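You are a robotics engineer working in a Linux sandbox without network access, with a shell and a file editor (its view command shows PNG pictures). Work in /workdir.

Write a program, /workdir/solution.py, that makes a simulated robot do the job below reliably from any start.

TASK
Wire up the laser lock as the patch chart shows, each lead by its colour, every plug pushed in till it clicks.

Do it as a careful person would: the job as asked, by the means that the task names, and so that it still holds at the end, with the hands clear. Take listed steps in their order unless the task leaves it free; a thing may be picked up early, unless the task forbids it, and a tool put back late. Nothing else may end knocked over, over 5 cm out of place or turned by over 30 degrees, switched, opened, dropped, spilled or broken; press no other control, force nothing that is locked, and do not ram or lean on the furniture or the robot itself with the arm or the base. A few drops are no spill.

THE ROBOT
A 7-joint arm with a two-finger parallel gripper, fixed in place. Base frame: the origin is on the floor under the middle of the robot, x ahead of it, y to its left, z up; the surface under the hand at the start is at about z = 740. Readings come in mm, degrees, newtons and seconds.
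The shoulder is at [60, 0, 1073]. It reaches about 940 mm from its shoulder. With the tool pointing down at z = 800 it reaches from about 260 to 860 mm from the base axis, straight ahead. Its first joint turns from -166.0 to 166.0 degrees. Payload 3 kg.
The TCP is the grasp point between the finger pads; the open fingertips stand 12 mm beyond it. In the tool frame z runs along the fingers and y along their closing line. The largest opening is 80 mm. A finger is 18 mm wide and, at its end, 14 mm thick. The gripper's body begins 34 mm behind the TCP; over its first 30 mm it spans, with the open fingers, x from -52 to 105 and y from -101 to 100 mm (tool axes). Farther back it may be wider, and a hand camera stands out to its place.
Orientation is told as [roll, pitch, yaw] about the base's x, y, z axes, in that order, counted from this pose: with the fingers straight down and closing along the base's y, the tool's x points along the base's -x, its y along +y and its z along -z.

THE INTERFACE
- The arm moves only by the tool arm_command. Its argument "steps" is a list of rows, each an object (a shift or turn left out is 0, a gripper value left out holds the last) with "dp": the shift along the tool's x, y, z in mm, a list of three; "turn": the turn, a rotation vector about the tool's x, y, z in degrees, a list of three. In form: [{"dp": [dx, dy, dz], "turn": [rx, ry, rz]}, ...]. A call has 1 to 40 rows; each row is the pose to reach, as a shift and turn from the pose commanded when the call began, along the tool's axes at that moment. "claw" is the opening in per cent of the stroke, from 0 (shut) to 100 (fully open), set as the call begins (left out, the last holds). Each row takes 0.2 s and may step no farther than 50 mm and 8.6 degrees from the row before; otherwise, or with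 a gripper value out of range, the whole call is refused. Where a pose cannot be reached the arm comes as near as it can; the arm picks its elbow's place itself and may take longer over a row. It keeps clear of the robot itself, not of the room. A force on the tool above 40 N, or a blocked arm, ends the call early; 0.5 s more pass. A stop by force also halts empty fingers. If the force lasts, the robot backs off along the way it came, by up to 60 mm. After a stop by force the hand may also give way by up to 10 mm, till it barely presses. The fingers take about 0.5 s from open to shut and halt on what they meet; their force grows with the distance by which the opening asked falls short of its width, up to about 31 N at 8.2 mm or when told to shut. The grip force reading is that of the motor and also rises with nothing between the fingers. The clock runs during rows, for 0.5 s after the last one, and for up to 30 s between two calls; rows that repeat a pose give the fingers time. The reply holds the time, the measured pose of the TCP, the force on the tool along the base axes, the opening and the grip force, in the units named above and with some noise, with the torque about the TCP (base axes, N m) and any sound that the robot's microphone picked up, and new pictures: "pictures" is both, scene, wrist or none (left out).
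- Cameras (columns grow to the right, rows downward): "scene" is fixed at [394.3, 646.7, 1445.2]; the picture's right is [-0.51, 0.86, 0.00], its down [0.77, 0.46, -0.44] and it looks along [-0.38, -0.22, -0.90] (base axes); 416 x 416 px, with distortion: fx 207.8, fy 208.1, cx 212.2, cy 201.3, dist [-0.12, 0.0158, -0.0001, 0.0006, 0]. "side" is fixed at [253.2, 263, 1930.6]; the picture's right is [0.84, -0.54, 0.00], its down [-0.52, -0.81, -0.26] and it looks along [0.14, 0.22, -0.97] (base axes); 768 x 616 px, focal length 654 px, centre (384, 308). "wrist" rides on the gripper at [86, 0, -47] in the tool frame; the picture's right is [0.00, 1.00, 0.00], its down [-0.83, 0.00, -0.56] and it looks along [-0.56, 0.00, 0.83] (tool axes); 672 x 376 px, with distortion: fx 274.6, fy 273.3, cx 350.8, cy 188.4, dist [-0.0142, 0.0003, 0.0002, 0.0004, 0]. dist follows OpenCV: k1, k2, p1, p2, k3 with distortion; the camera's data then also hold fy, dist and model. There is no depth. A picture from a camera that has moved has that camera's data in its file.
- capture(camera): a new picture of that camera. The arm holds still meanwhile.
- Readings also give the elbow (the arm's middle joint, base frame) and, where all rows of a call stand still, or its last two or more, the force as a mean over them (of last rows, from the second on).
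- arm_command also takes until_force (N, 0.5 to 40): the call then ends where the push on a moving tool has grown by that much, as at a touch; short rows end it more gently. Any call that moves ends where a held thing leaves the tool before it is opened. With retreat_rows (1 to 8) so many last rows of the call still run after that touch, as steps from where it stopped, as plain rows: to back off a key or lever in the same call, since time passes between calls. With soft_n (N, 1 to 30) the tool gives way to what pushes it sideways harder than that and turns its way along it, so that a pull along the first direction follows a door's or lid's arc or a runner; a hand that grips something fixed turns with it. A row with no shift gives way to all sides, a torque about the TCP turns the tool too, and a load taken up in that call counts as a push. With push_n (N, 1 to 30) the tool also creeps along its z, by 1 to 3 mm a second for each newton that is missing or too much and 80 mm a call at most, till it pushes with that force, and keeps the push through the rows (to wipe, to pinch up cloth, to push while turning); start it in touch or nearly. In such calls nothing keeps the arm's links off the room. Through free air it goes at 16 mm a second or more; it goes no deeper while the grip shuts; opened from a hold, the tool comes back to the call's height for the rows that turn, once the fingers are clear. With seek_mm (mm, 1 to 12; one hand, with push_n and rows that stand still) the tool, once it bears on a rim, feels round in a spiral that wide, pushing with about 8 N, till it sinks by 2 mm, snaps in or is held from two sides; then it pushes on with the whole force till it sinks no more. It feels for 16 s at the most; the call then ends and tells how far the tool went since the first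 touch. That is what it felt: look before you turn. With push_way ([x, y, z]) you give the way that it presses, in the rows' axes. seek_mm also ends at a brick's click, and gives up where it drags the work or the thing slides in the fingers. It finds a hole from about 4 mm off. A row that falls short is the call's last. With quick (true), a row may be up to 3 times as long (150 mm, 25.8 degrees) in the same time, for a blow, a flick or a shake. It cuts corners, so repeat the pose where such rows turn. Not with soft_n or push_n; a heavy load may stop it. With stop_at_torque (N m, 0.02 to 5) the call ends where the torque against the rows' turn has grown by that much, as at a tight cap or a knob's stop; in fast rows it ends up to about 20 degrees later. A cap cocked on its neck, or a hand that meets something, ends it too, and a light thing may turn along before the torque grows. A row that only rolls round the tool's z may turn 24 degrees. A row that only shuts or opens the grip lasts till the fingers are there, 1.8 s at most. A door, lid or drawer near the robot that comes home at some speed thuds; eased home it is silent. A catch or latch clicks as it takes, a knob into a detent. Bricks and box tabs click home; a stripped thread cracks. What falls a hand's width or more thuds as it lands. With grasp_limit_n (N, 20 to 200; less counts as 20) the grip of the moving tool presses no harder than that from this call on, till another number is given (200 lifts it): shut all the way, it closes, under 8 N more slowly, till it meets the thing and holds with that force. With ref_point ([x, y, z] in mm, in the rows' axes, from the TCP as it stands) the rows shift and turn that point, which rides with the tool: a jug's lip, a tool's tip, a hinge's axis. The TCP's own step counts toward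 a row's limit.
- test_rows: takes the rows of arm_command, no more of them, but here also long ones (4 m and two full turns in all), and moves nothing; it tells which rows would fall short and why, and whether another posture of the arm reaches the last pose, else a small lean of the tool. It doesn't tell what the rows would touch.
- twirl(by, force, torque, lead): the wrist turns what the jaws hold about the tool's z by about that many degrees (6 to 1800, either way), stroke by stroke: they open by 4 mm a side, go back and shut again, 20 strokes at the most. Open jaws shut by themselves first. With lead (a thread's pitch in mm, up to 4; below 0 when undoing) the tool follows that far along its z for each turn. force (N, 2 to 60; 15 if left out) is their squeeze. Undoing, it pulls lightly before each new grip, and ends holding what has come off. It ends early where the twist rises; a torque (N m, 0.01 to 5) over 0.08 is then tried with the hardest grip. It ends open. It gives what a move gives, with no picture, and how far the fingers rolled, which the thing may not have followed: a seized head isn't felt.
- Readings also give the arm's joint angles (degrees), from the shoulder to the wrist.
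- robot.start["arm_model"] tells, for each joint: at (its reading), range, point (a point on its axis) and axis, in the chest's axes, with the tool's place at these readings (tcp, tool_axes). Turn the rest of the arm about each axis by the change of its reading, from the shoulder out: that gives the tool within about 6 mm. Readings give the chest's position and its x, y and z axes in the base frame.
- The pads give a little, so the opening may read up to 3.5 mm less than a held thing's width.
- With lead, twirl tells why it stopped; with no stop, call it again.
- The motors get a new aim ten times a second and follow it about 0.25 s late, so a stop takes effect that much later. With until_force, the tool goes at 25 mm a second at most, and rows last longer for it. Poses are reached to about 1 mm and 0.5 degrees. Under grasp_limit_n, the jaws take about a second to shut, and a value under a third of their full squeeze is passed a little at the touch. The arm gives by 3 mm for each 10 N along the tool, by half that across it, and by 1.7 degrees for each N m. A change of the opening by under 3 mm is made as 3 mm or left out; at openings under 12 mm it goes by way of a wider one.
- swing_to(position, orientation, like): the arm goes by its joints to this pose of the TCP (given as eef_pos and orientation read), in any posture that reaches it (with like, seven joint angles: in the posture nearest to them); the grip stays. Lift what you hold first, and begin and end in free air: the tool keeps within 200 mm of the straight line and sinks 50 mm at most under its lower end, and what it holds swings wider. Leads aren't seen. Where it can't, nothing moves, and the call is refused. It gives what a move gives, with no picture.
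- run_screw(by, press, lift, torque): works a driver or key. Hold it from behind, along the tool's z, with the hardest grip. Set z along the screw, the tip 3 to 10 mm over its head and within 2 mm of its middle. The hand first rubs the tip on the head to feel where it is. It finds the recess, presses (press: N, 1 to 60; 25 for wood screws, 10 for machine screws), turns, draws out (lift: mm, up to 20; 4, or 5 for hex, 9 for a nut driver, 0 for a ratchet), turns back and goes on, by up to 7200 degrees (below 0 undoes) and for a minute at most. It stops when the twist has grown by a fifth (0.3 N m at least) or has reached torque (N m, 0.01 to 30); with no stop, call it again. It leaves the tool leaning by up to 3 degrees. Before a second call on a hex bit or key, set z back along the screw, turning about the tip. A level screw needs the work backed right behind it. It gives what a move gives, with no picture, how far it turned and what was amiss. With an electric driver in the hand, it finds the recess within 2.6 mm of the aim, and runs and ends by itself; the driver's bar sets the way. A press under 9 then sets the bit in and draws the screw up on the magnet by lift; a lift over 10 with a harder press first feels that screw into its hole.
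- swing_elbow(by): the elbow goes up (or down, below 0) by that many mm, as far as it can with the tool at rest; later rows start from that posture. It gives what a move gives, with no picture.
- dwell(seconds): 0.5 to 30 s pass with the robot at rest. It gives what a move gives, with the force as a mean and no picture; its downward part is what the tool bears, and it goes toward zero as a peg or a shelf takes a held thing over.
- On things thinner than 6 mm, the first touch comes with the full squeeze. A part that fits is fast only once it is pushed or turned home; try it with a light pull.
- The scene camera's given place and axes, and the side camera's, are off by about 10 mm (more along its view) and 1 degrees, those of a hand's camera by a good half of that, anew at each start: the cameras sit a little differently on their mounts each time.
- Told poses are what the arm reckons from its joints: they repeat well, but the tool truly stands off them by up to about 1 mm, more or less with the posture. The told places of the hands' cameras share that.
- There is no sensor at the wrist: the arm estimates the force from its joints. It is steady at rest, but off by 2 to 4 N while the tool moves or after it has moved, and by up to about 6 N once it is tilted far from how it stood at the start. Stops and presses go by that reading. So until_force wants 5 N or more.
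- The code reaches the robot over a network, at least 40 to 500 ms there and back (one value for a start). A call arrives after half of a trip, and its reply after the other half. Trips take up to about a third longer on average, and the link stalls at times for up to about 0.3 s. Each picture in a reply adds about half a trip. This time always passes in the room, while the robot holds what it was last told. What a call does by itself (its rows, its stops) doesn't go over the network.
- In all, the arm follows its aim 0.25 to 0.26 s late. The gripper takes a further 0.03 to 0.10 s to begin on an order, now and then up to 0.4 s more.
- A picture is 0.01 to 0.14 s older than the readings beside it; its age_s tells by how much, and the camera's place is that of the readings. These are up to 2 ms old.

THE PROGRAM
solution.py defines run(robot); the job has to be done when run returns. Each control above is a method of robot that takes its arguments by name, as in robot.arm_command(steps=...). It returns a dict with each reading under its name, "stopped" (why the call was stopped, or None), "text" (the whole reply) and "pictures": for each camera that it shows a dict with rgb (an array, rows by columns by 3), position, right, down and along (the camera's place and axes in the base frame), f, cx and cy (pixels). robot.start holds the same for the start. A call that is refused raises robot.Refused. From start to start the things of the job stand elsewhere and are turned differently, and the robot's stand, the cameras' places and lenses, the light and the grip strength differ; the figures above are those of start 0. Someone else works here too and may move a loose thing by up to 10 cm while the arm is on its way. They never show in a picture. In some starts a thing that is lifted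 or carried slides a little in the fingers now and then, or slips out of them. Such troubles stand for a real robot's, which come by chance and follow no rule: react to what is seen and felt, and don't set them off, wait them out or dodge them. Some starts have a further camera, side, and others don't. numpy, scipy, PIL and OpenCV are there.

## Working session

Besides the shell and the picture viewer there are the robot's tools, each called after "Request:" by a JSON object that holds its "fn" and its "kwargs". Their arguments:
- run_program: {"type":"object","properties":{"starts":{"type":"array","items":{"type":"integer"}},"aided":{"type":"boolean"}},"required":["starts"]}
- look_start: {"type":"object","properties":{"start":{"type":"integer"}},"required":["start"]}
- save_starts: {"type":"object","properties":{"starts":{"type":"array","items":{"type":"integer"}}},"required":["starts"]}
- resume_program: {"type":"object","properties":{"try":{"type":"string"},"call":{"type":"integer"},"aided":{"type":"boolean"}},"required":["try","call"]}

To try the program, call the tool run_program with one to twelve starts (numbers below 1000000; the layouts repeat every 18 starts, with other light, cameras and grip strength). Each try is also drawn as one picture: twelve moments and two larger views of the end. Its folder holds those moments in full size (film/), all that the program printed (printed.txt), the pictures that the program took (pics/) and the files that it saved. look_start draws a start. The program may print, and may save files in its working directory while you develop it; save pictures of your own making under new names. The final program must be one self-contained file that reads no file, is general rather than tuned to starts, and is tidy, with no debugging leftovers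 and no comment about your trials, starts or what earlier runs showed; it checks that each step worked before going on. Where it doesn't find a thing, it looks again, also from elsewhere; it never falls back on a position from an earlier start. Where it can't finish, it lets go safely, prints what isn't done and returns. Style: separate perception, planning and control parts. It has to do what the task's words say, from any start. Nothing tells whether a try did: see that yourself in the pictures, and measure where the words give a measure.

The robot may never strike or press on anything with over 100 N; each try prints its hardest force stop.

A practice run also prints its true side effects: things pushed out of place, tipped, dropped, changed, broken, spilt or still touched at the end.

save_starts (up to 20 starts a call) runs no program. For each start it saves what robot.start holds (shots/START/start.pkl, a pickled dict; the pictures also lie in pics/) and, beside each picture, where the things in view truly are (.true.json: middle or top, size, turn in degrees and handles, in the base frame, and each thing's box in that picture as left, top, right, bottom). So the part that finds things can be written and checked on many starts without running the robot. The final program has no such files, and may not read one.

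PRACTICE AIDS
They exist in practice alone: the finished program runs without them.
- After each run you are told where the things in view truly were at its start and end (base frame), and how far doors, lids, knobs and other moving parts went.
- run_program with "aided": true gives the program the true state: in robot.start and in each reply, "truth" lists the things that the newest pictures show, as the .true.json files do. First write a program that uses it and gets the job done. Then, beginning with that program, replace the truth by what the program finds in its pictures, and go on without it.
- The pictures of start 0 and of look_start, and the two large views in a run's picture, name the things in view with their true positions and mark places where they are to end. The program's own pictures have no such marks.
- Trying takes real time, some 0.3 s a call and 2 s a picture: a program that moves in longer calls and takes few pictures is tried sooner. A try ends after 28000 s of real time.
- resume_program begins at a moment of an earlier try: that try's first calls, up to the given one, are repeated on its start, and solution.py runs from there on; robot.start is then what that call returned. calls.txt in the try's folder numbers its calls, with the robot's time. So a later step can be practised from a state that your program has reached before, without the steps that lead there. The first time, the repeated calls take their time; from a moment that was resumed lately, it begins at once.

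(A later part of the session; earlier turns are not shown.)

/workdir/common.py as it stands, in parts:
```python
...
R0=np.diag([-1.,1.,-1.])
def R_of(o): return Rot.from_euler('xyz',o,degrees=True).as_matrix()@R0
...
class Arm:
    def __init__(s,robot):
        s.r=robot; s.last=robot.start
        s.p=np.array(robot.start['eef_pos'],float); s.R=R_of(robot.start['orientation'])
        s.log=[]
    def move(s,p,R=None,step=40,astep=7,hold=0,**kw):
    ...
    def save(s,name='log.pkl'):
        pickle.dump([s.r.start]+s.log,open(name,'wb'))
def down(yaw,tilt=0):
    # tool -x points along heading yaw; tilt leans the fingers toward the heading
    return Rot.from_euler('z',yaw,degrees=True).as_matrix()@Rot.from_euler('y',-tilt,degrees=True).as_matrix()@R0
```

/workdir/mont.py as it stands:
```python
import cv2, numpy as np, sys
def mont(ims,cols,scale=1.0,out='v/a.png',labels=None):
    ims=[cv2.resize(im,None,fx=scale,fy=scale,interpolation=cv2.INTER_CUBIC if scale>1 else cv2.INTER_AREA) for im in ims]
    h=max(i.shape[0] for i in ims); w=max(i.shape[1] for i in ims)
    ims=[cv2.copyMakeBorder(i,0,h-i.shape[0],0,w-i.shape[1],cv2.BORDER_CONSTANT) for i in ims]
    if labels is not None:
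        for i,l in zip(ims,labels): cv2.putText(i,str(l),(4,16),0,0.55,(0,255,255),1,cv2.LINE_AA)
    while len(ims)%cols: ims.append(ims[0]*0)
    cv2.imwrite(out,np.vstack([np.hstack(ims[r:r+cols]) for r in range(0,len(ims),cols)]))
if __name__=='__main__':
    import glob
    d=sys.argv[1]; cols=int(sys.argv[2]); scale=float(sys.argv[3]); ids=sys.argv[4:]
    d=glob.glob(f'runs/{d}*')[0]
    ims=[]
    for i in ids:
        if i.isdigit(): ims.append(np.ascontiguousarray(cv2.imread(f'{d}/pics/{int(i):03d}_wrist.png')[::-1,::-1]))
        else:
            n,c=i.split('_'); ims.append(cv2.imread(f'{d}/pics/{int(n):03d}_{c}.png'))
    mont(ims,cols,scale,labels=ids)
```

View /workdir/v/a.png

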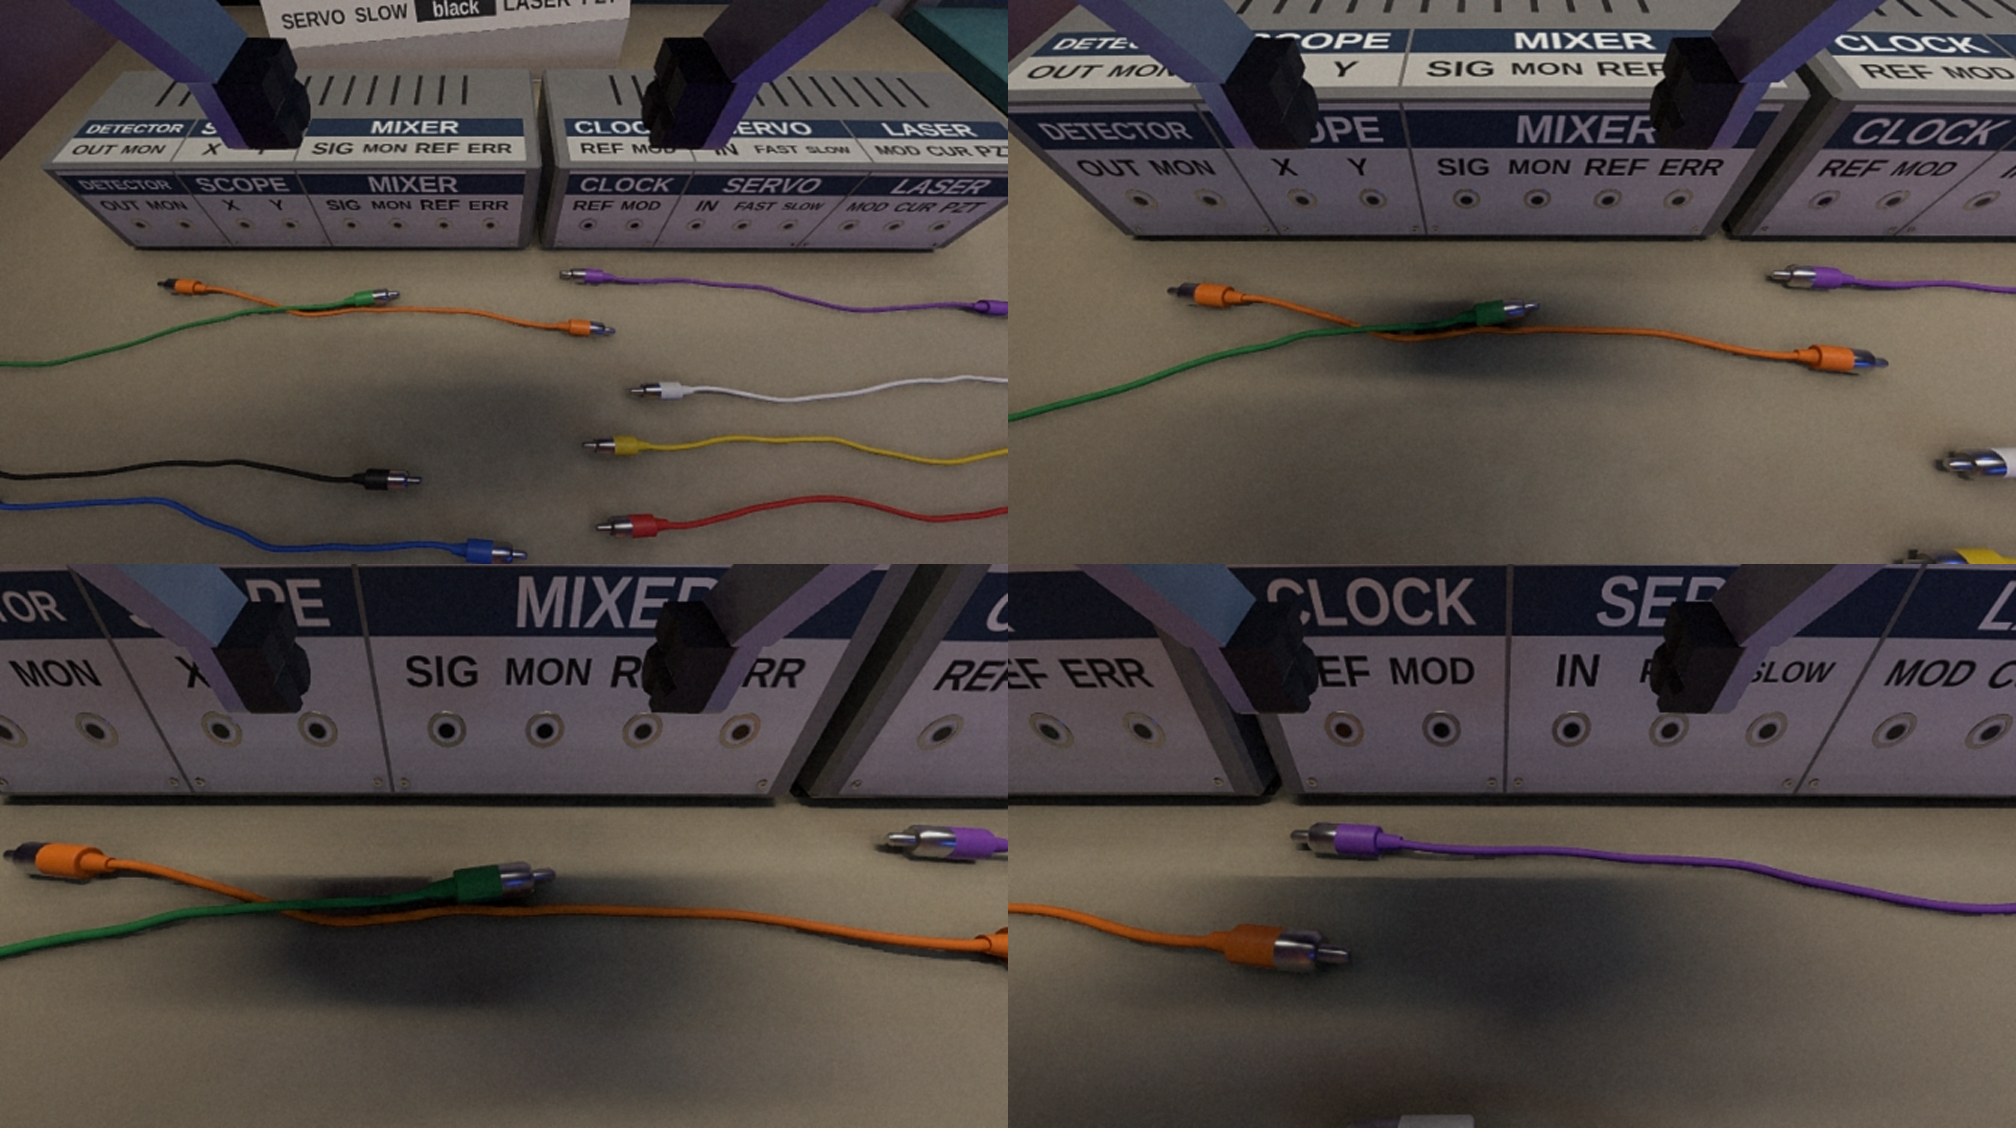

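```bash
cd /workdir; ls runs/003_start0/pics | tr '\n' ' '; python3 -c "
import pickle, numpy as np
from mont import mont
L=pickle.load(open('runs/003_start0/log.pkl','rb'))
ims=[np.ascontiguousarray(r['pictures']['wrist']['rgb'][::-1,::-1,::-1]) for r in L[1:]]
print(len(ims))
mont(ims[1:],3,0.9,labels=range(2,21))
"
```

```text
000_scene.json 000_scene.png 000_side.json 000_side.png 000_wrist.json 000_wrist.png 001_wrist.json 001_wrist.png 002_wrist.json 002_wrist.png 004_wrist.json 004_wrist.png 005_wrist.json 005_wrist.png 007_wrist.json 007_wrist.png 008_wrist.json 008_wrist.png 010_wrist.json 010_wrist.png 011_wrist.json 011_wrist.png 013_wrist.json 013_wrist.png 014_wrist.json 014_wrist.png 015_wrist.json 015_wrist.png 017_wrist.json 017_wrist.png 018_wrist.json 018_wrist.png 019_wrist.json 019_wrist.png 021_wrist.json 021_wrist.png 022_wrist.json 022_wrist.png 024_scene.json 024_scene.png 024_wrist.json 024_wrist.png 025_wrist.json 025_wrist.png 026_scene.json 026_scene.png 026_wrist.json 026_wrist.png 027_side.json 027_side.png 19
```

View /workdir/v/a.png

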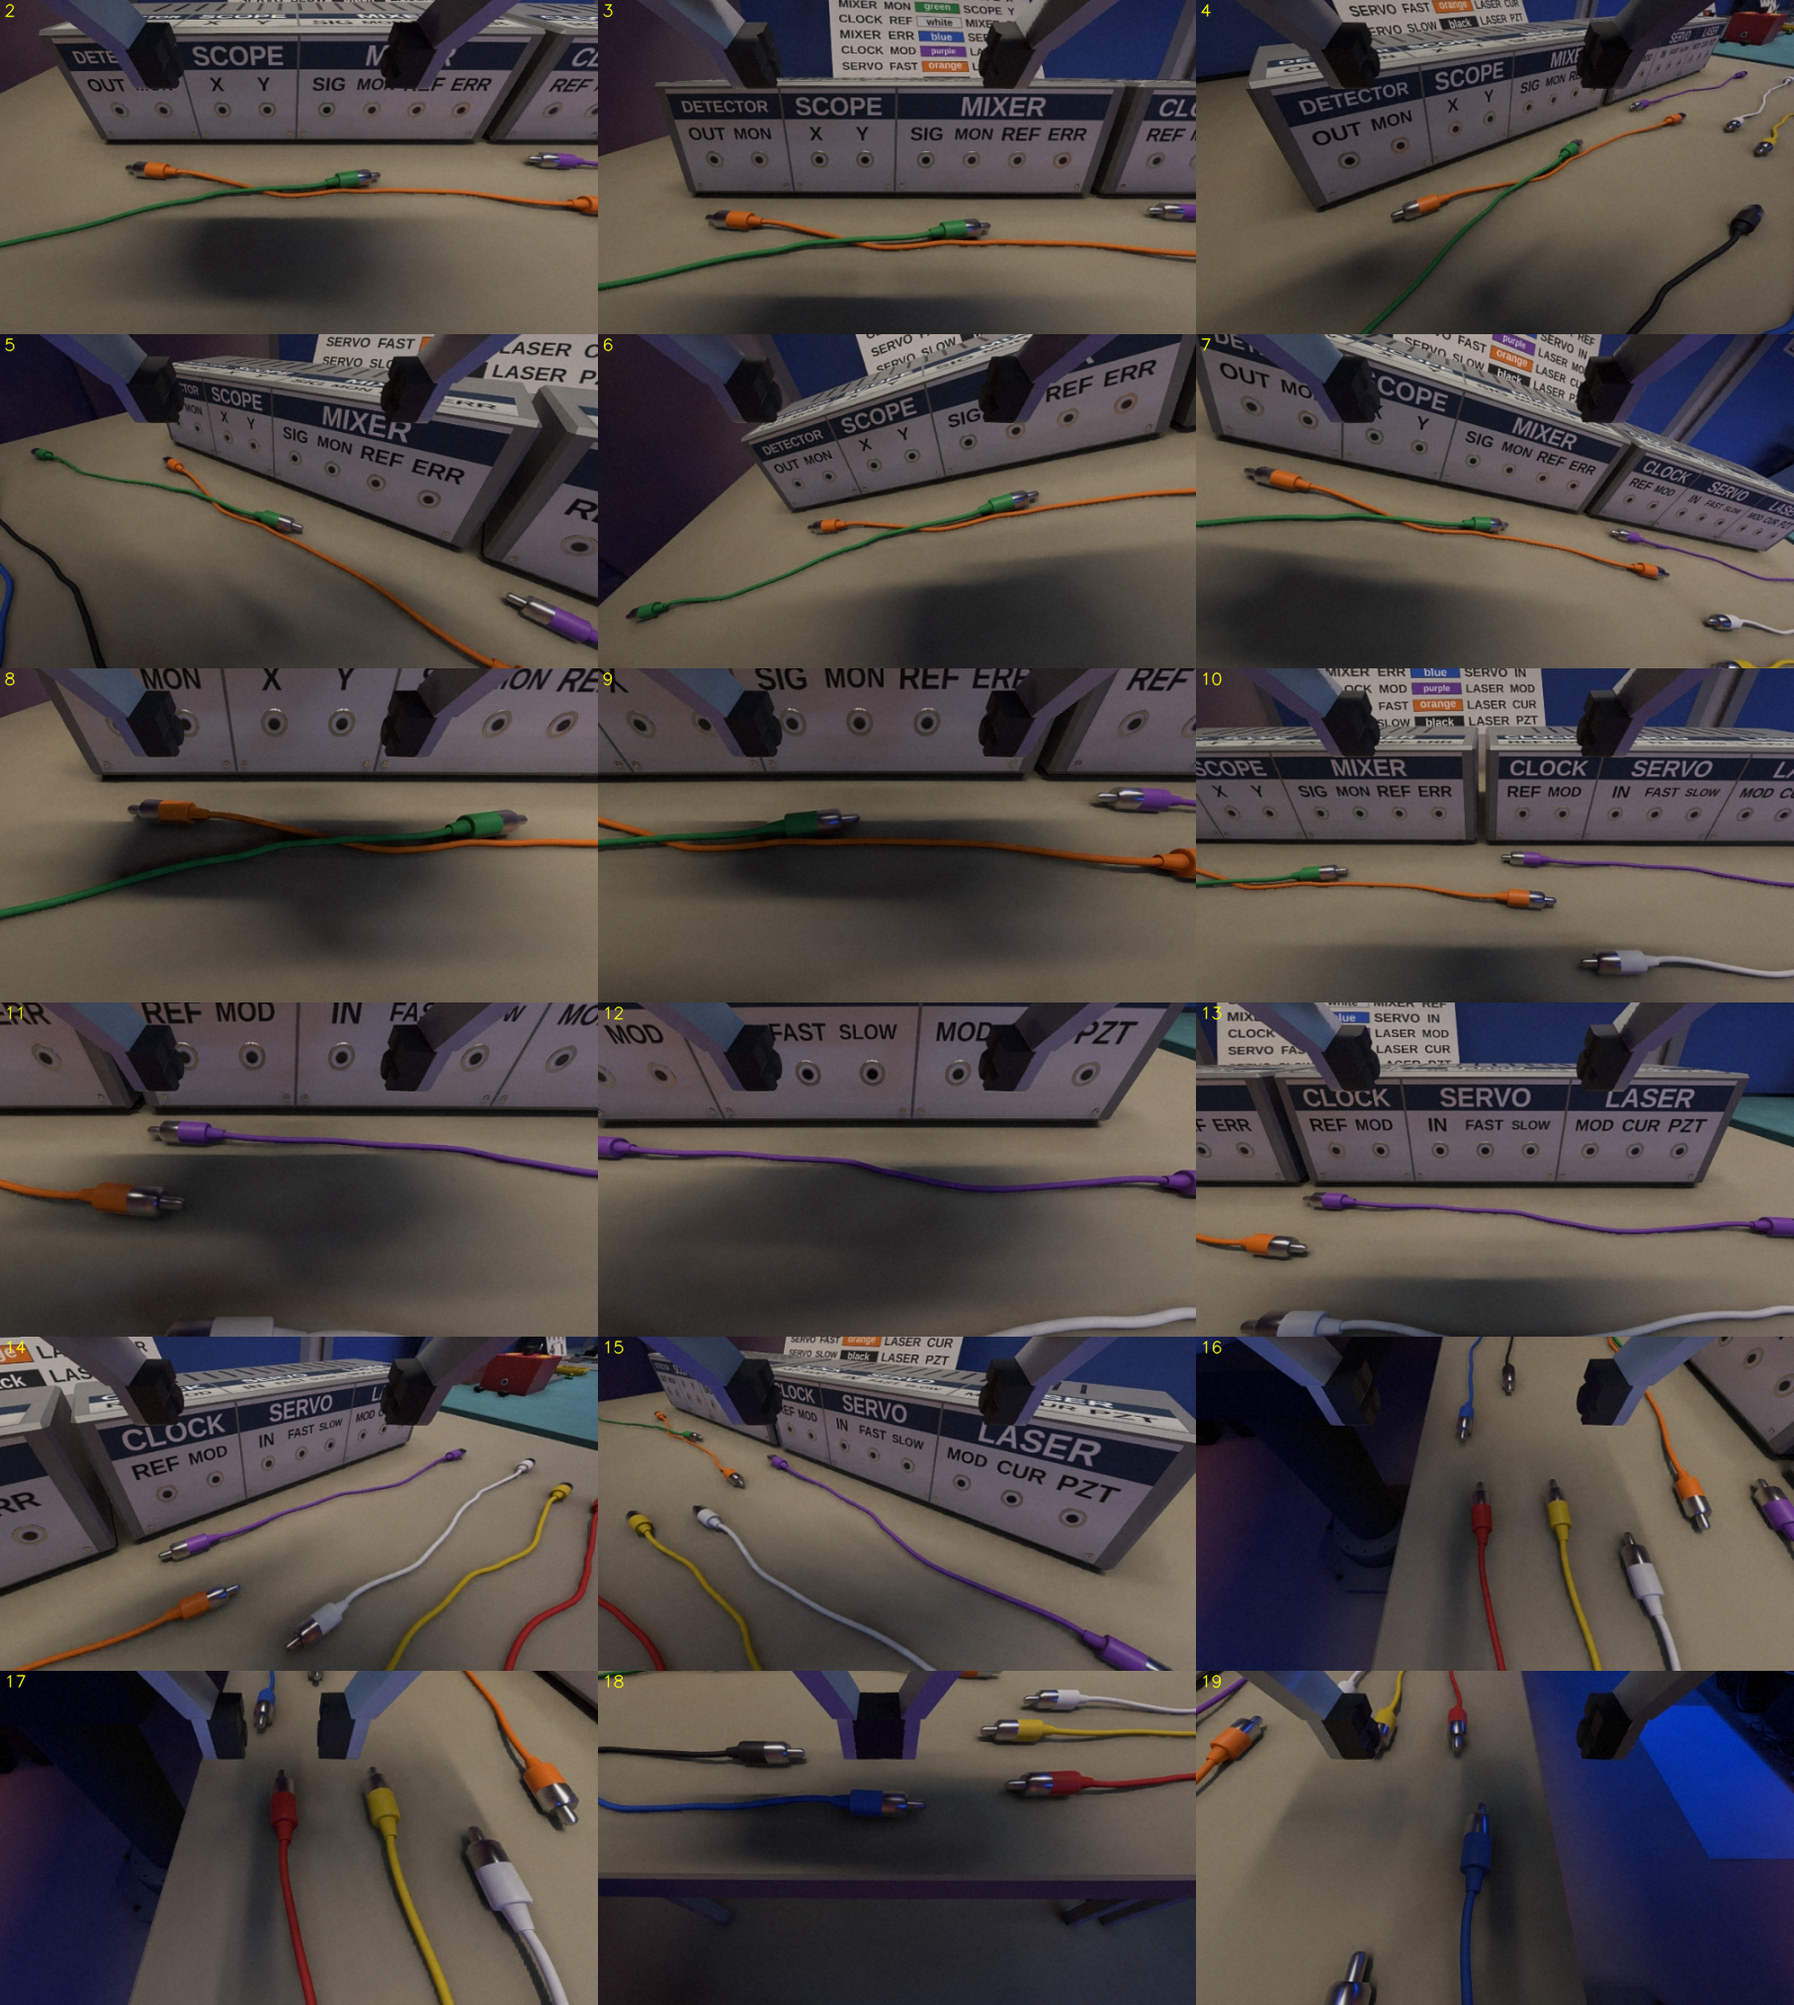

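```bash
cd /workdir; cat > geo.py <<'EOF'
import pickle, numpy as np, cv2
from scipy.spatial.transform import Rotation as Rot
from scipy.optimize import least_squares
from common import *
np.set_printoptions(precision=2,suppress=True,linewidth=200)
class Cam:
    def __init__(s,pic,corr=np.zeros(6)):
        s.rgb=pic['rgb']; R=np.array([pic['right'],pic['down'],pic['along']]).T
        u,_,vt=np.linalg.svd(R); R=u@vt
        s.C=np.array(pic['position'])+R@corr[:3]; s.R=R@Rot.from_rotvec(corr[3:],degrees=True).as_matrix()
        s.K=np.array([[pic['f'],0,pic['cx']],[0,pic.get('fy',pic['f']),pic['cy']],[0,0,1]]); s.d=np.array(pic.get('dist',np.zeros(5)),float)
    def proj(s,P):
        q=(np.asarray(P,float)-s.C)@s.R; x=q[...,0]/q[...,2]; y=q[...,1]/q[...,2]
        k1,k2,p1,p2,k3=s.d; r2=x*x+y*y; g=1+r2*(k1+r2*(k2+r2*k3))
        return np.stack([s.K[0,0]*(x*g+2*p1*x*y+p2*(r2+2*x*x))+s.K[0,2], s.K[1,1]*(y*g+p1*(r2+2*y*y)+2*p2*x*y)+s.K[1,2]],-1)
    def ray(s,uv):
        n=cv2.undistortPoints(np.asarray(uv,float).reshape(-1,1,2),s.K,s.d).reshape(-1,2)
        d=np.c_[n,np.ones(len(n))]@s.R.T
        return d/np.linalg.norm(d,axis=1,keepdims=True)
    def rect(s,o,ex,ey,w,h,res):
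        X,Y=np.meshgrid(np.arange(int(w/res))*res,np.arange(int(h/res))*res)
        P=np.asarray(o)+X[...,None]*np.asarray(ex)+Y[...,None]*np.asarray(ey)
        uv=s.proj(P).astype(np.float32)
        uv[((P-s.C)@s.R[:,2])<1]=-10
        return cv2.remap(s.rgb,uv[...,0],uv[...,1],cv2.INTER_CUBIC)
def tri(obs):
    A=np.zeros((3,3)); b=np.zeros(3)
    for c,uv in obs:
        d=c.ray(uv)[0]; M=np.eye(3)-np.outer(d,d); A+=M; b+=M@c.C
    return np.linalg.solve(A,b)
EOF
cat > t1.py <<'EOF'
from geo import *
from mont import mont
L=pickle.load(open('runs/003_start0/log.pkl','rb'))
pics={i:r['pictures']['wrist'] for i,r in enumerate(L)}
def m(i,x,y):
    k=i-2; x-=605*(k%3); y-=338*(k//3)
    return Cam(pics[i]),(671-x/0.9,375-y/0.9)
print('OUT',tri([m(2,120,111),m(3,722,161),m(4,1365,162),m(7,1266,410)]))
print('ERR',tri([m(2,466,111),m(3,1074,162),m(5,433,505),m(6,1139,408)]))
print('REF',tri([m(10,1533,823),m(13,1351,1164),m(14,169,1510)]))
print('PZT',tri([m(12,1096,1086),m(13,1699,1164),m(15,1085,1535)]))
print('top',tri([m(2,42,32),m(3,665,88),m(4,1262,90)]))
EOF
python3 t1.py
```

```text
OUT [-49.9  604.83 778.22]
ERR [258.37 604.27 777.85]
REF [337.73 608.97 775.83]
PZT [648.85 605.57 777.56]
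top [-86.65 612.16 839.47]
```

```bash
cd /workdir; cat > t2.py <<'EOF'
from geo import *
from mont import mont
L=pickle.load(open('runs/003_start0/log.pkl','rb'))
pics={i:r['pictures']['wrist'] for i,r in enumerate(L)}
def holes(cam,y0):
    res=0.5
    im=cam.rect([-100,y0,800],[1,0,0],[0,0,-1],800,45,res)
    g=cv2.GaussianBlur(im.astype(np.float32).mean(2),(0,0),1)
    lg=np.log(g+5)
    Y,X=np.mgrid[-16:17,-16:17]*res; r=np.hypot(X,Y)
    k=np.where(r<2.8,-1/ (r<2.8).sum(),0)+np.where((r>4)&(r<7.5),1/((r>4)&(r<7.5)).sum(),0)
    s=cv2.filter2D(lg,-1,k.astype(np.float32))
    out=[]
    mx=cv2.dilate(s,np.ones((31,31)))
    for y,x in zip(*np.nonzero((s==mx)&(s>0.5))):
        if abs(800-y*res-778)>5: continue
        if g[y-16:y+17,x-16:x+17].size<33*33: continue
        w=g[y-16:y+17,x-16:x+17]
        if w[(r>5)&(r<8)].min()<0.45*np.median(w[(r>5)&(r<8)]): continue
        lo=w[r<1.5].mean(); hi=np.median(w[(r>4)&(r<5.5)])
        ww=np.clip(((lo+hi)/2-w)/(hi-lo)*2+0.5,0,1)*(r<5)
        P=np.array([-100+x*res+(ww*X).sum()/ww.sum(),y0,800-y*res-(ww*Y).sum()/ww.sum()])
        out.append((P,cam.proj(P),np.sqrt(ww.sum()/np.pi)*res))
    return out
obs=[]
nom=np.array([-50,-10,43,83,137,177,217,257,338,378,432,472,512,567,607,647.])
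for i in range(1,16):
    h=holes(Cam(pics[i]),605)
    print(i,[round(p[0],0) for p,_,_ in h], np.median([r for _,_,r in h]))
    for p,uv,_ in h:
        j=np.argmin(abs(nom-p[0]))
        if abs(nom[j]-p[0])<12: obs.append((i,j,uv))
def f(x):
    cams={i:Cam(pics[i],x[:6]) for i in range(1,16)}
    P=x[6:].reshape(16,3)
    return np.concatenate([cams[i].proj(P[j])-uv for i,j,uv in obs])
x0=np.r_[np.zeros(6),np.c_[nom,np.full(16,605),np.full(16,778)].ravel()]
r=least_squares(f,x0,loss='soft_l1',f_scale=0.3)
print(r.x[:6]); P=r.x[6:].reshape(16,3); print(P); print(np.diff(P[:,0])); print('rms',np.sqrt(np.mean(r.fun**2)),len(obs))
for i in range(1,16):
    e=np.array([r.fun[2*k:2*k+2] for k,o in enumerate(obs) if o[0]==i]); print(i,len(e),e.mean(0),e.std(0))
cov=np.linalg.inv(r.jac.T@r.jac)*0.3**2; print(np.sqrt(np.diag(cov))[:9])
np.save('corr0.npy',r.x[:6])
ims=[Cam(pics[i],r.x[:6]).rect([x0,P[:,1].mean(),850],[1,0,0],[0,0,-1],420,120,0.25)[...,::-1] for i,x0 in ((3,-100),(13,290))]
mont(ims,1)
EOF
python3 t2.py
```

```text
1 [np.float64(-49.0), np.float64(-9.0), np.float64(44.0), np.float64(85.0), np.float64(138.0), np.float64(179.0), np.float64(219.0), np.float64(260.0), np.float64(345.0), np.float64(386.0), np.float64(440.0), np.float64(481.0), np.float64(298.0)] 3.2473216
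2 [np.float64(-50.0), np.float64(-10.0), np.float64(43.0), np.float64(84.0), np.float64(137.0), np.float64(178.0), np.float64(219.0), np.float64(260.0), np.float64(346.0)] 3.340717
3 [np.float64(-50.0), np.float64(-10.0), np.float64(43.0), np.float64(84.0), np.float64(137.0), np.float64(178.0), np.float64(218.0), np.float64(259.0), np.float64(345.0)] 3.3211966
4 [np.float64(445.0), np.float64(273.0), np.float64(390.0), np.float64(139.0), np.float64(180.0), np.float64(221.0), np.float64(-9.0), np.float64(44.0), np.float64(85.0), np.float64(-50.0), np.float64(288.0)] 3.2969122
5 [np.float64(-67.0), np.float64(-10.0), np.float64(44.0), np.float64(84.0), np.float64(137.0), np.float64(177.0), np.float64(218.0), np.float64(258.0), np.float64(-91.0)] 3.269149
6 [np.float64(-50.0), np.float64(-10.0), np.float64(43.0), np.float64(84.0), np.float64(137.0), np.float64(178.0), np.float64(219.0), np.float64(260.0)] 3.3042035
7 [np.float64(575.0), np.float64(616.0), np.float64(657.0), np.float64(138.0), np.float64(219.0), np.float64(259.0), np.float64(345.0), np.float64(385.0), np.float64(439.0), np.float64(480.0), np.float64(521.0), np.float64(-50.0), np.float64(-10.0), np.float64(44.0), np.float64(84.0), np.float64(178.0)] 3.2998135
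8 [np.float64(243.0), np.float64(114.0), np.float64(180.0), np.float64(221.0), np.float64(43.0), np.float64(84.0)] 3.3986163
9 [np.float64(136.0), np.float64(217.0), np.float64(344.0), np.float64(42.0), np.float64(82.0), np.float64(176.0)] 3.383403
10 [np.float64(5.0), np.float64(43.0), np.float64(83.0), np.float64(136.0), np.float64(176.0), np.float64(216.0), np.float64(257.0), np.float64(341.0), np.float64(382.0), np.float64(436.0), np.float64(476.0), np.float64(517.0), np.float64(571.0), np.float64(612.0)] 3.3121104
11 [np.float64(227.0), np.float64(255.0), np.float64(380.0), np.float64(434.0), np.float64(516.0), np.float64(571.0)] 3.4204235
12 [np.float64(452.0), np.float64(379.0), np.float64(473.0), np.float64(513.0), np.float64(567.0), np.float64(649.0)] 3.3979318
13 [np.float64(256.0), np.float64(340.0), np.float64(380.0), np.float64(434.0), np.float64(474.0), np.float64(514.0), np.float64(568.0), np.float64(609.0), np.float64(650.0), np.float64(304.0)] 3.317642
14 [np.float64(515.0), np.float64(570.0), np.float64(662.0), np.float64(380.0), np.float64(434.0), np.float64(475.0), np.float64(240.0), np.float64(256.0), np.float64(340.0)] 3.312759
15 [np.float64(-79.0), np.float64(139.0), np.float64(341.0), np.float64(381.0), np.float64(434.0), np.float64(474.0), np.float64(514.0), np.float64(568.0), np.float64(608.0), np.float64(649.0)] 3.2464905
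[-1.78  3.5   0.91  0.45  0.4  -0.14]
[[-48.85 604.29 779.52]
 [ -8.87 604.34 779.52]
 [ 44.09 604.52 779.47]
 [ 84.11 604.56 779.47]
 [137.09 604.6  779.5 ]
 [177.1  604.62 779.51]
 [217.24 604.94 779.44]
 [257.07 604.71 779.52]
 [341.11 604.85 779.51]
 [381.09 604.75 779.56]
 [434.17 604.98 779.54]
 [474.09 604.92 779.47]
 [514.13 604.95 779.52]
 [567.14 605.01 779.54]
 [607.2  605.16 779.49]
 [647.25 605.2  779.34]]
[39.98 52.96 40.02 52.99 40.01 40.13 39.83 84.04 39.98 53.09 39.92 40.04 53.01 40.06 40.05]
rms 1.1701480496327368 128
1 12 [ 0.12 -0.15] [0.07 0.07]
2 9 [-0.02 -0.17] [0.05 0.08]
3 9 [-0.1  -0.05] [0.1  0.02]
4 8 [0.11 0.07] [0.09 0.04]
5 7 [-0.02  0.04] [0.13 0.02]
6 8 [-0.07  0.13] [0.04 0.03]
7 16 [-0.04  0.1 ] [0.07 0.05]
8 4 [0.08 0.  ] [0.16 0.03]
9 6 [ 0.05 -0.11] [0.07 0.06]
10 13 [-0.16  0.18] [0.09 0.12]
11 6 [ 3.09 -0.76] [6.77 1.28]
12 5 [-0.17  0.36] [0.08 0.1 ]
13 9 [0.04 0.01] [0.08 0.14]
14 7 [ 0.11 -0.17] [0.07 0.05]
15 9 [0.05 0.01] [0.1  0.06]
[0.16 0.2  0.12 0.03 0.02 0.01 0.22 0.3  0.25]
```

View /workdir/v/a.png

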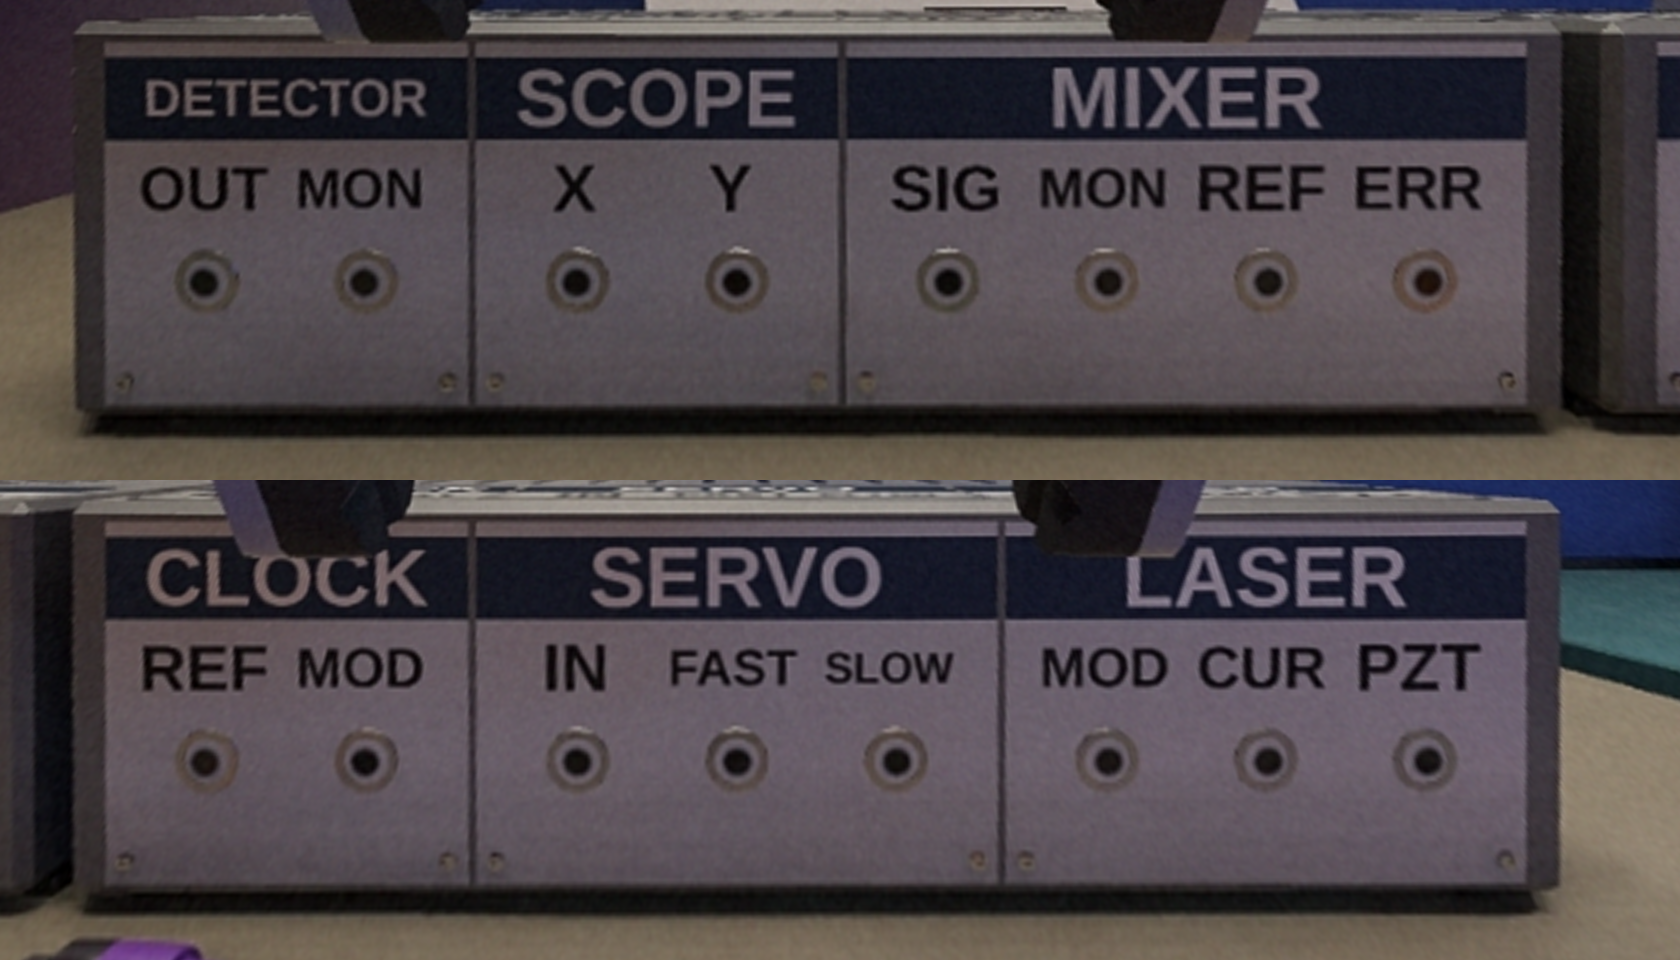

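```bash
cd /workdir; sed -i "s/^        print('move'.*$/        if s.verbose: print('move',np.round(p,1),np.round(o_of(R),1),kw,'wall %.1f'%(time.time()-t))/; s/^        print('   ',r\['text'\].*$/        if s.verbose: print('   ',r['text'].split('joint angles')[0].replace('\\\\n',' | '), r['stopped'])/; s/^        s.log=\[\]/        s.log=[]; s.verbose=False/" common.py
cat >> common.py <<'EOF'
def rolled(yaw,tilt,roll):
    return Rot.from_euler('z',yaw,degrees=True).as_matrix()@Rot.from_euler('y',-tilt,degrees=True).as_matrix()@Rot.from_euler('x',roll,degrees=True).as_matrix()@R0
EOF
cat common.py > solution.py; cat >> solution.py <<'EOF'
def run(robot):
    a=Arm(robot)
    sc=robot.start['pictures']['scene']
    c=np.array(sc['position'])+260*np.array(sc['along'])
    # hand in front of the scene camera
    a.move([200,450,1100],down(90),claw=20)
    p=np.array([250,540,1130.])
    for yaw,t,r in ((120,0,0),(120,0,35),(120,0,-35),(30,0,0),(30,40,0)):
        a.move(p,rolled(yaw,t,r),pictures='scene',hold=1)
        a.log.append(robot.capture(camera='side'))
    a.move([420,480,900],down(90),claw=20)
    for z,t in ((779.5,0),(779.5,10),(779.5,15),(779.5,20),(779.5,25),(750,0),(750,10),(750,15)):
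        a.move([450,500,830],down(90,t))
        a.move([450,535,z],down(90,t))
        r=a.move([450,600,z],step=3,until_force=6)
        print('probe',z,t,r['eef_pos'],r['contact_force'],r['wrist_torque'],r['stopped'])
        a.move(a.p+[0,-15,0],down(90,t))
        a.move(a.p+[0,0,50],down(90,t))
    a.move([120,480,830],down(90,0))
    for t in (0,15,20,25,30):
        a.move([120,500,790],down(90,t))
        r=a.move([120,500,735],step=3,until_force=6)
        print('down',t,r['eef_pos'],r['contact_force'],r['wrist_torque'],r['stopped'])
        a.move(a.p+[0,0,30],down(90,t))
    a.save()
EOF
```

```text
(no output)
```

Request:
{"fn": "run_program", "kwargs": {"starts": [0]}}

```text
start 0: the program ran to its end; ended at 120 s after 68 calls; force stops 5, the hardest at 40 N; side effects: none; picture: runs/004_start0/film.png
truly, at the start (base frame, mm): red coaxial lead middle [522.0, 391.0, 743.0]; red plug middle [346.0, 382.0, 746.0], turned -86.0 degrees; red plug middle [698.0, 399.0, 746.0], turned 92.0 degrees; yellow coaxial lead middle [520.0, 430.0, 743.0]; yellow plug middle [344.0, 431.0, 746.0], turned 90.0 degrees; yellow plug middle [696.0, 431.0, 746.0], turned -89.0 degrees; green coaxial lead middle [-16.0, 516.0, 744.0]; green plug middle [-188.0, 478.0, 746.0], turned -78.0 degrees; green plug middle [157.0, 551.0, 746.0], turned 103.0 degrees; white coaxial lead middle [561.0, 474.0, 743.0]; white plug middle [384.0, 470.0, 746.0], turned -89.0 degrees; white plug middle [737.0, 475.0, 746.0], turned 90.0 degrees; blue coaxial lead middle [81.0, 381.0, 743.0]; blue plug middle [-95.0, 392.0, 746.0], turned -93.0 degrees; blue plug middle [257.0, 368.0, 746.0], turned 85.0 degrees; purple coaxial lead middle [518.0, 558.0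, 743.0]
truly, at the end (base frame, mm): red coaxial lead middle [522.0, 391.0, 743.0]; red plug middle [346.0, 382.0, 746.0], turned -86.0 degrees; red plug middle [698.0, 399.0, 746.0], turned 92.0 degrees; yellow coaxial lead middle [520.0, 430.0, 743.0]; yellow plug middle [344.0, 431.0, 746.0], turned 90.0 degrees; yellow plug middle [696.0, 431.0, 746.0], turned -89.0 degrees; green coaxial lead middle [-16.0, 516.0, 744.0]; green plug middle [-188.0, 478.0, 746.0], turned -78.0 degrees; green plug middle [157.0, 551.0, 746.0], turned 103.0 degrees; white coaxial lead middle [561.0, 474.0, 743.0]; white plug middle [384.0, 470.0, 746.0], turned -89.0 degrees; white plug middle [737.0, 475.0, 746.0], turned 90.0 degrees; blue coaxial lead middle [81.0, 381.0, 743.0]; blue plug middle [257.0, 368.0, 746.0], turned 85.0 degrees; purple coaxial lead middle [518.0, 558.0, 743.0]; purple plug middle [342.0, 575.0, 746.0], turned 84.0 degrees
sked; the commanded pose now lies on the row's line, as far along as the tool got
probe 779.5 15 [449.5, 567.5, 779.3] [0.5, 0.1, 1.6] [-0.03, 0.0, 0.06] stopped in row 13: the force on the tool changed by as much as was asked; the commanded pose now lies on the row's line, as far along as the tool got
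probe 779.5 20 [449.0, 572.9, 778.9] [0.5, -1.2, 3.4] [0.03, 0.02, -0.14] stopped in row 14: the force on the tool changed by as much as was asked; the commanded pose now lies on the row's line, as far along as the tool got
probe 779.5 25 [452.1, 578.0, 780.3] [0.4, -0.3, 2.9] [-0.16, -0.02, 0.04] stopped in row 17: the force on the tool changed by as much as was asked; the commanded pose now lies on the row's line, as far along as the tool got
probe 750 0 [448.6, 540.1, 752.7] [-0.5, 0.7, 2.5] [0.0, -0.13, -0.05] stopped in row 4: the force on the tool changed by as much as was asked; the commanded pose now lies on the row's line, as far along as the tool got
probe 750 10 [450.2, 534.0, 754.0] [0.4, 1.1, 2.2] [-0.15, 0.04, -0.03] stopped in row 2: the force on the tool changed by as much as was asked; the commanded pose now lies on the row's line, as far along as the tool got
probe 750 15 [449.7, 542.5, 754.2] [0.6, -0.6, 1.8] [-0.01, 0.01, -0.06] stopped in row 6: the force on the tool passed its limit at 40 N (the readings are from after the stop); the commanded pose is now the measured one
down 0 [120.0, 499.6, 752.4] [1.2, 0.3, 2.2] [0.09, -0.01, 0.01] stopped in row 15: the force on the tool passed its limit at 40 N (the readings are from after the stop); the commanded pose is now the measured one
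down 15 [119.8, 500.1, 754.3] [-0.2, 0.4, 1.4] [-0.08, -0.14, 0.05] stopped in row 15: the force on the tool changed by as much as was asked; the commanded pose now lies on the row's line, as far along as the tool got
down 20 [120.4, 499.7, 754.6] [-0.2, 0.7, 0.9] [-0.14, -0.05, -0.04] stopped in row 15: the force on the tool changed by as much as was asked; the commanded pose now lies on the row's line, as far along as the tool got
down 25 [119.8, 500.3, 755.2] [1.0, -1.4, 1.5] [0.08, 0.05, 0.1] stopped in row 15: the force on the tool changed by as much as was asked; the commanded pose now lies on the row's line, as far along as the tool got
down 30 [120.0, 500.1, 755.1] [-0.6, -0.3, 1.9] [-0.05, -0.11, 0.09] stopped in row 14: the force on the tool changed by as much as was asked; the commanded pose now lies on the row's line, as far along as the tool got
```

```bash
cd /workdir; cut -c1-90 runs/004_start0/printed.txt | head -5; python3 -c "
import pickle, numpy as np, cv2
from mont import mont
from geo import *
L=pickle.load(open('runs/004_start0/log.pkl','rb'))
ims=[]
for r in L[1:]:
    if 'scene' in r.get('pictures',{}):
        c=Cam(r['pictures']['scene']); p=np.array(r['eef_pos']); R=R_of(r['orientation'])
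        u,v=c.proj(p-60*R[:,2]).astype(int)
        im=cv2.getRectSubPix(c.rgb,(200,200),(float(u),float(v)))[...,::-1]
        ims.append((255*(im/255.)**0.6).astype(np.uint8))
mont(ims,3,3)
"
```

```text
probe 779.5 0 [449.9, 554.3, 779.0] [1.0, 1.2, 1.0] [0.02, 0.01, -0.11] stopped in row 9: 
probe 779.5 10 [450.4, 562.8, 779.9] [0.5, -0.2, 1.0] [-0.07, -0.02, -0.07] stopped in row
probe 779.5 15 [449.5, 567.5, 779.3] [0.5, 0.1, 1.6] [-0.03, 0.0, 0.06] stopped in row 13:
probe 779.5 20 [449.0, 572.9, 778.9] [0.5, -1.2, 3.4] [0.03, 0.02, -0.14] stopped in row 1
probe 779.5 25 [452.1, 578.0, 780.3] [0.4, -0.3, 2.9] [-0.16, -0.02, 0.04] stopped in row 
```

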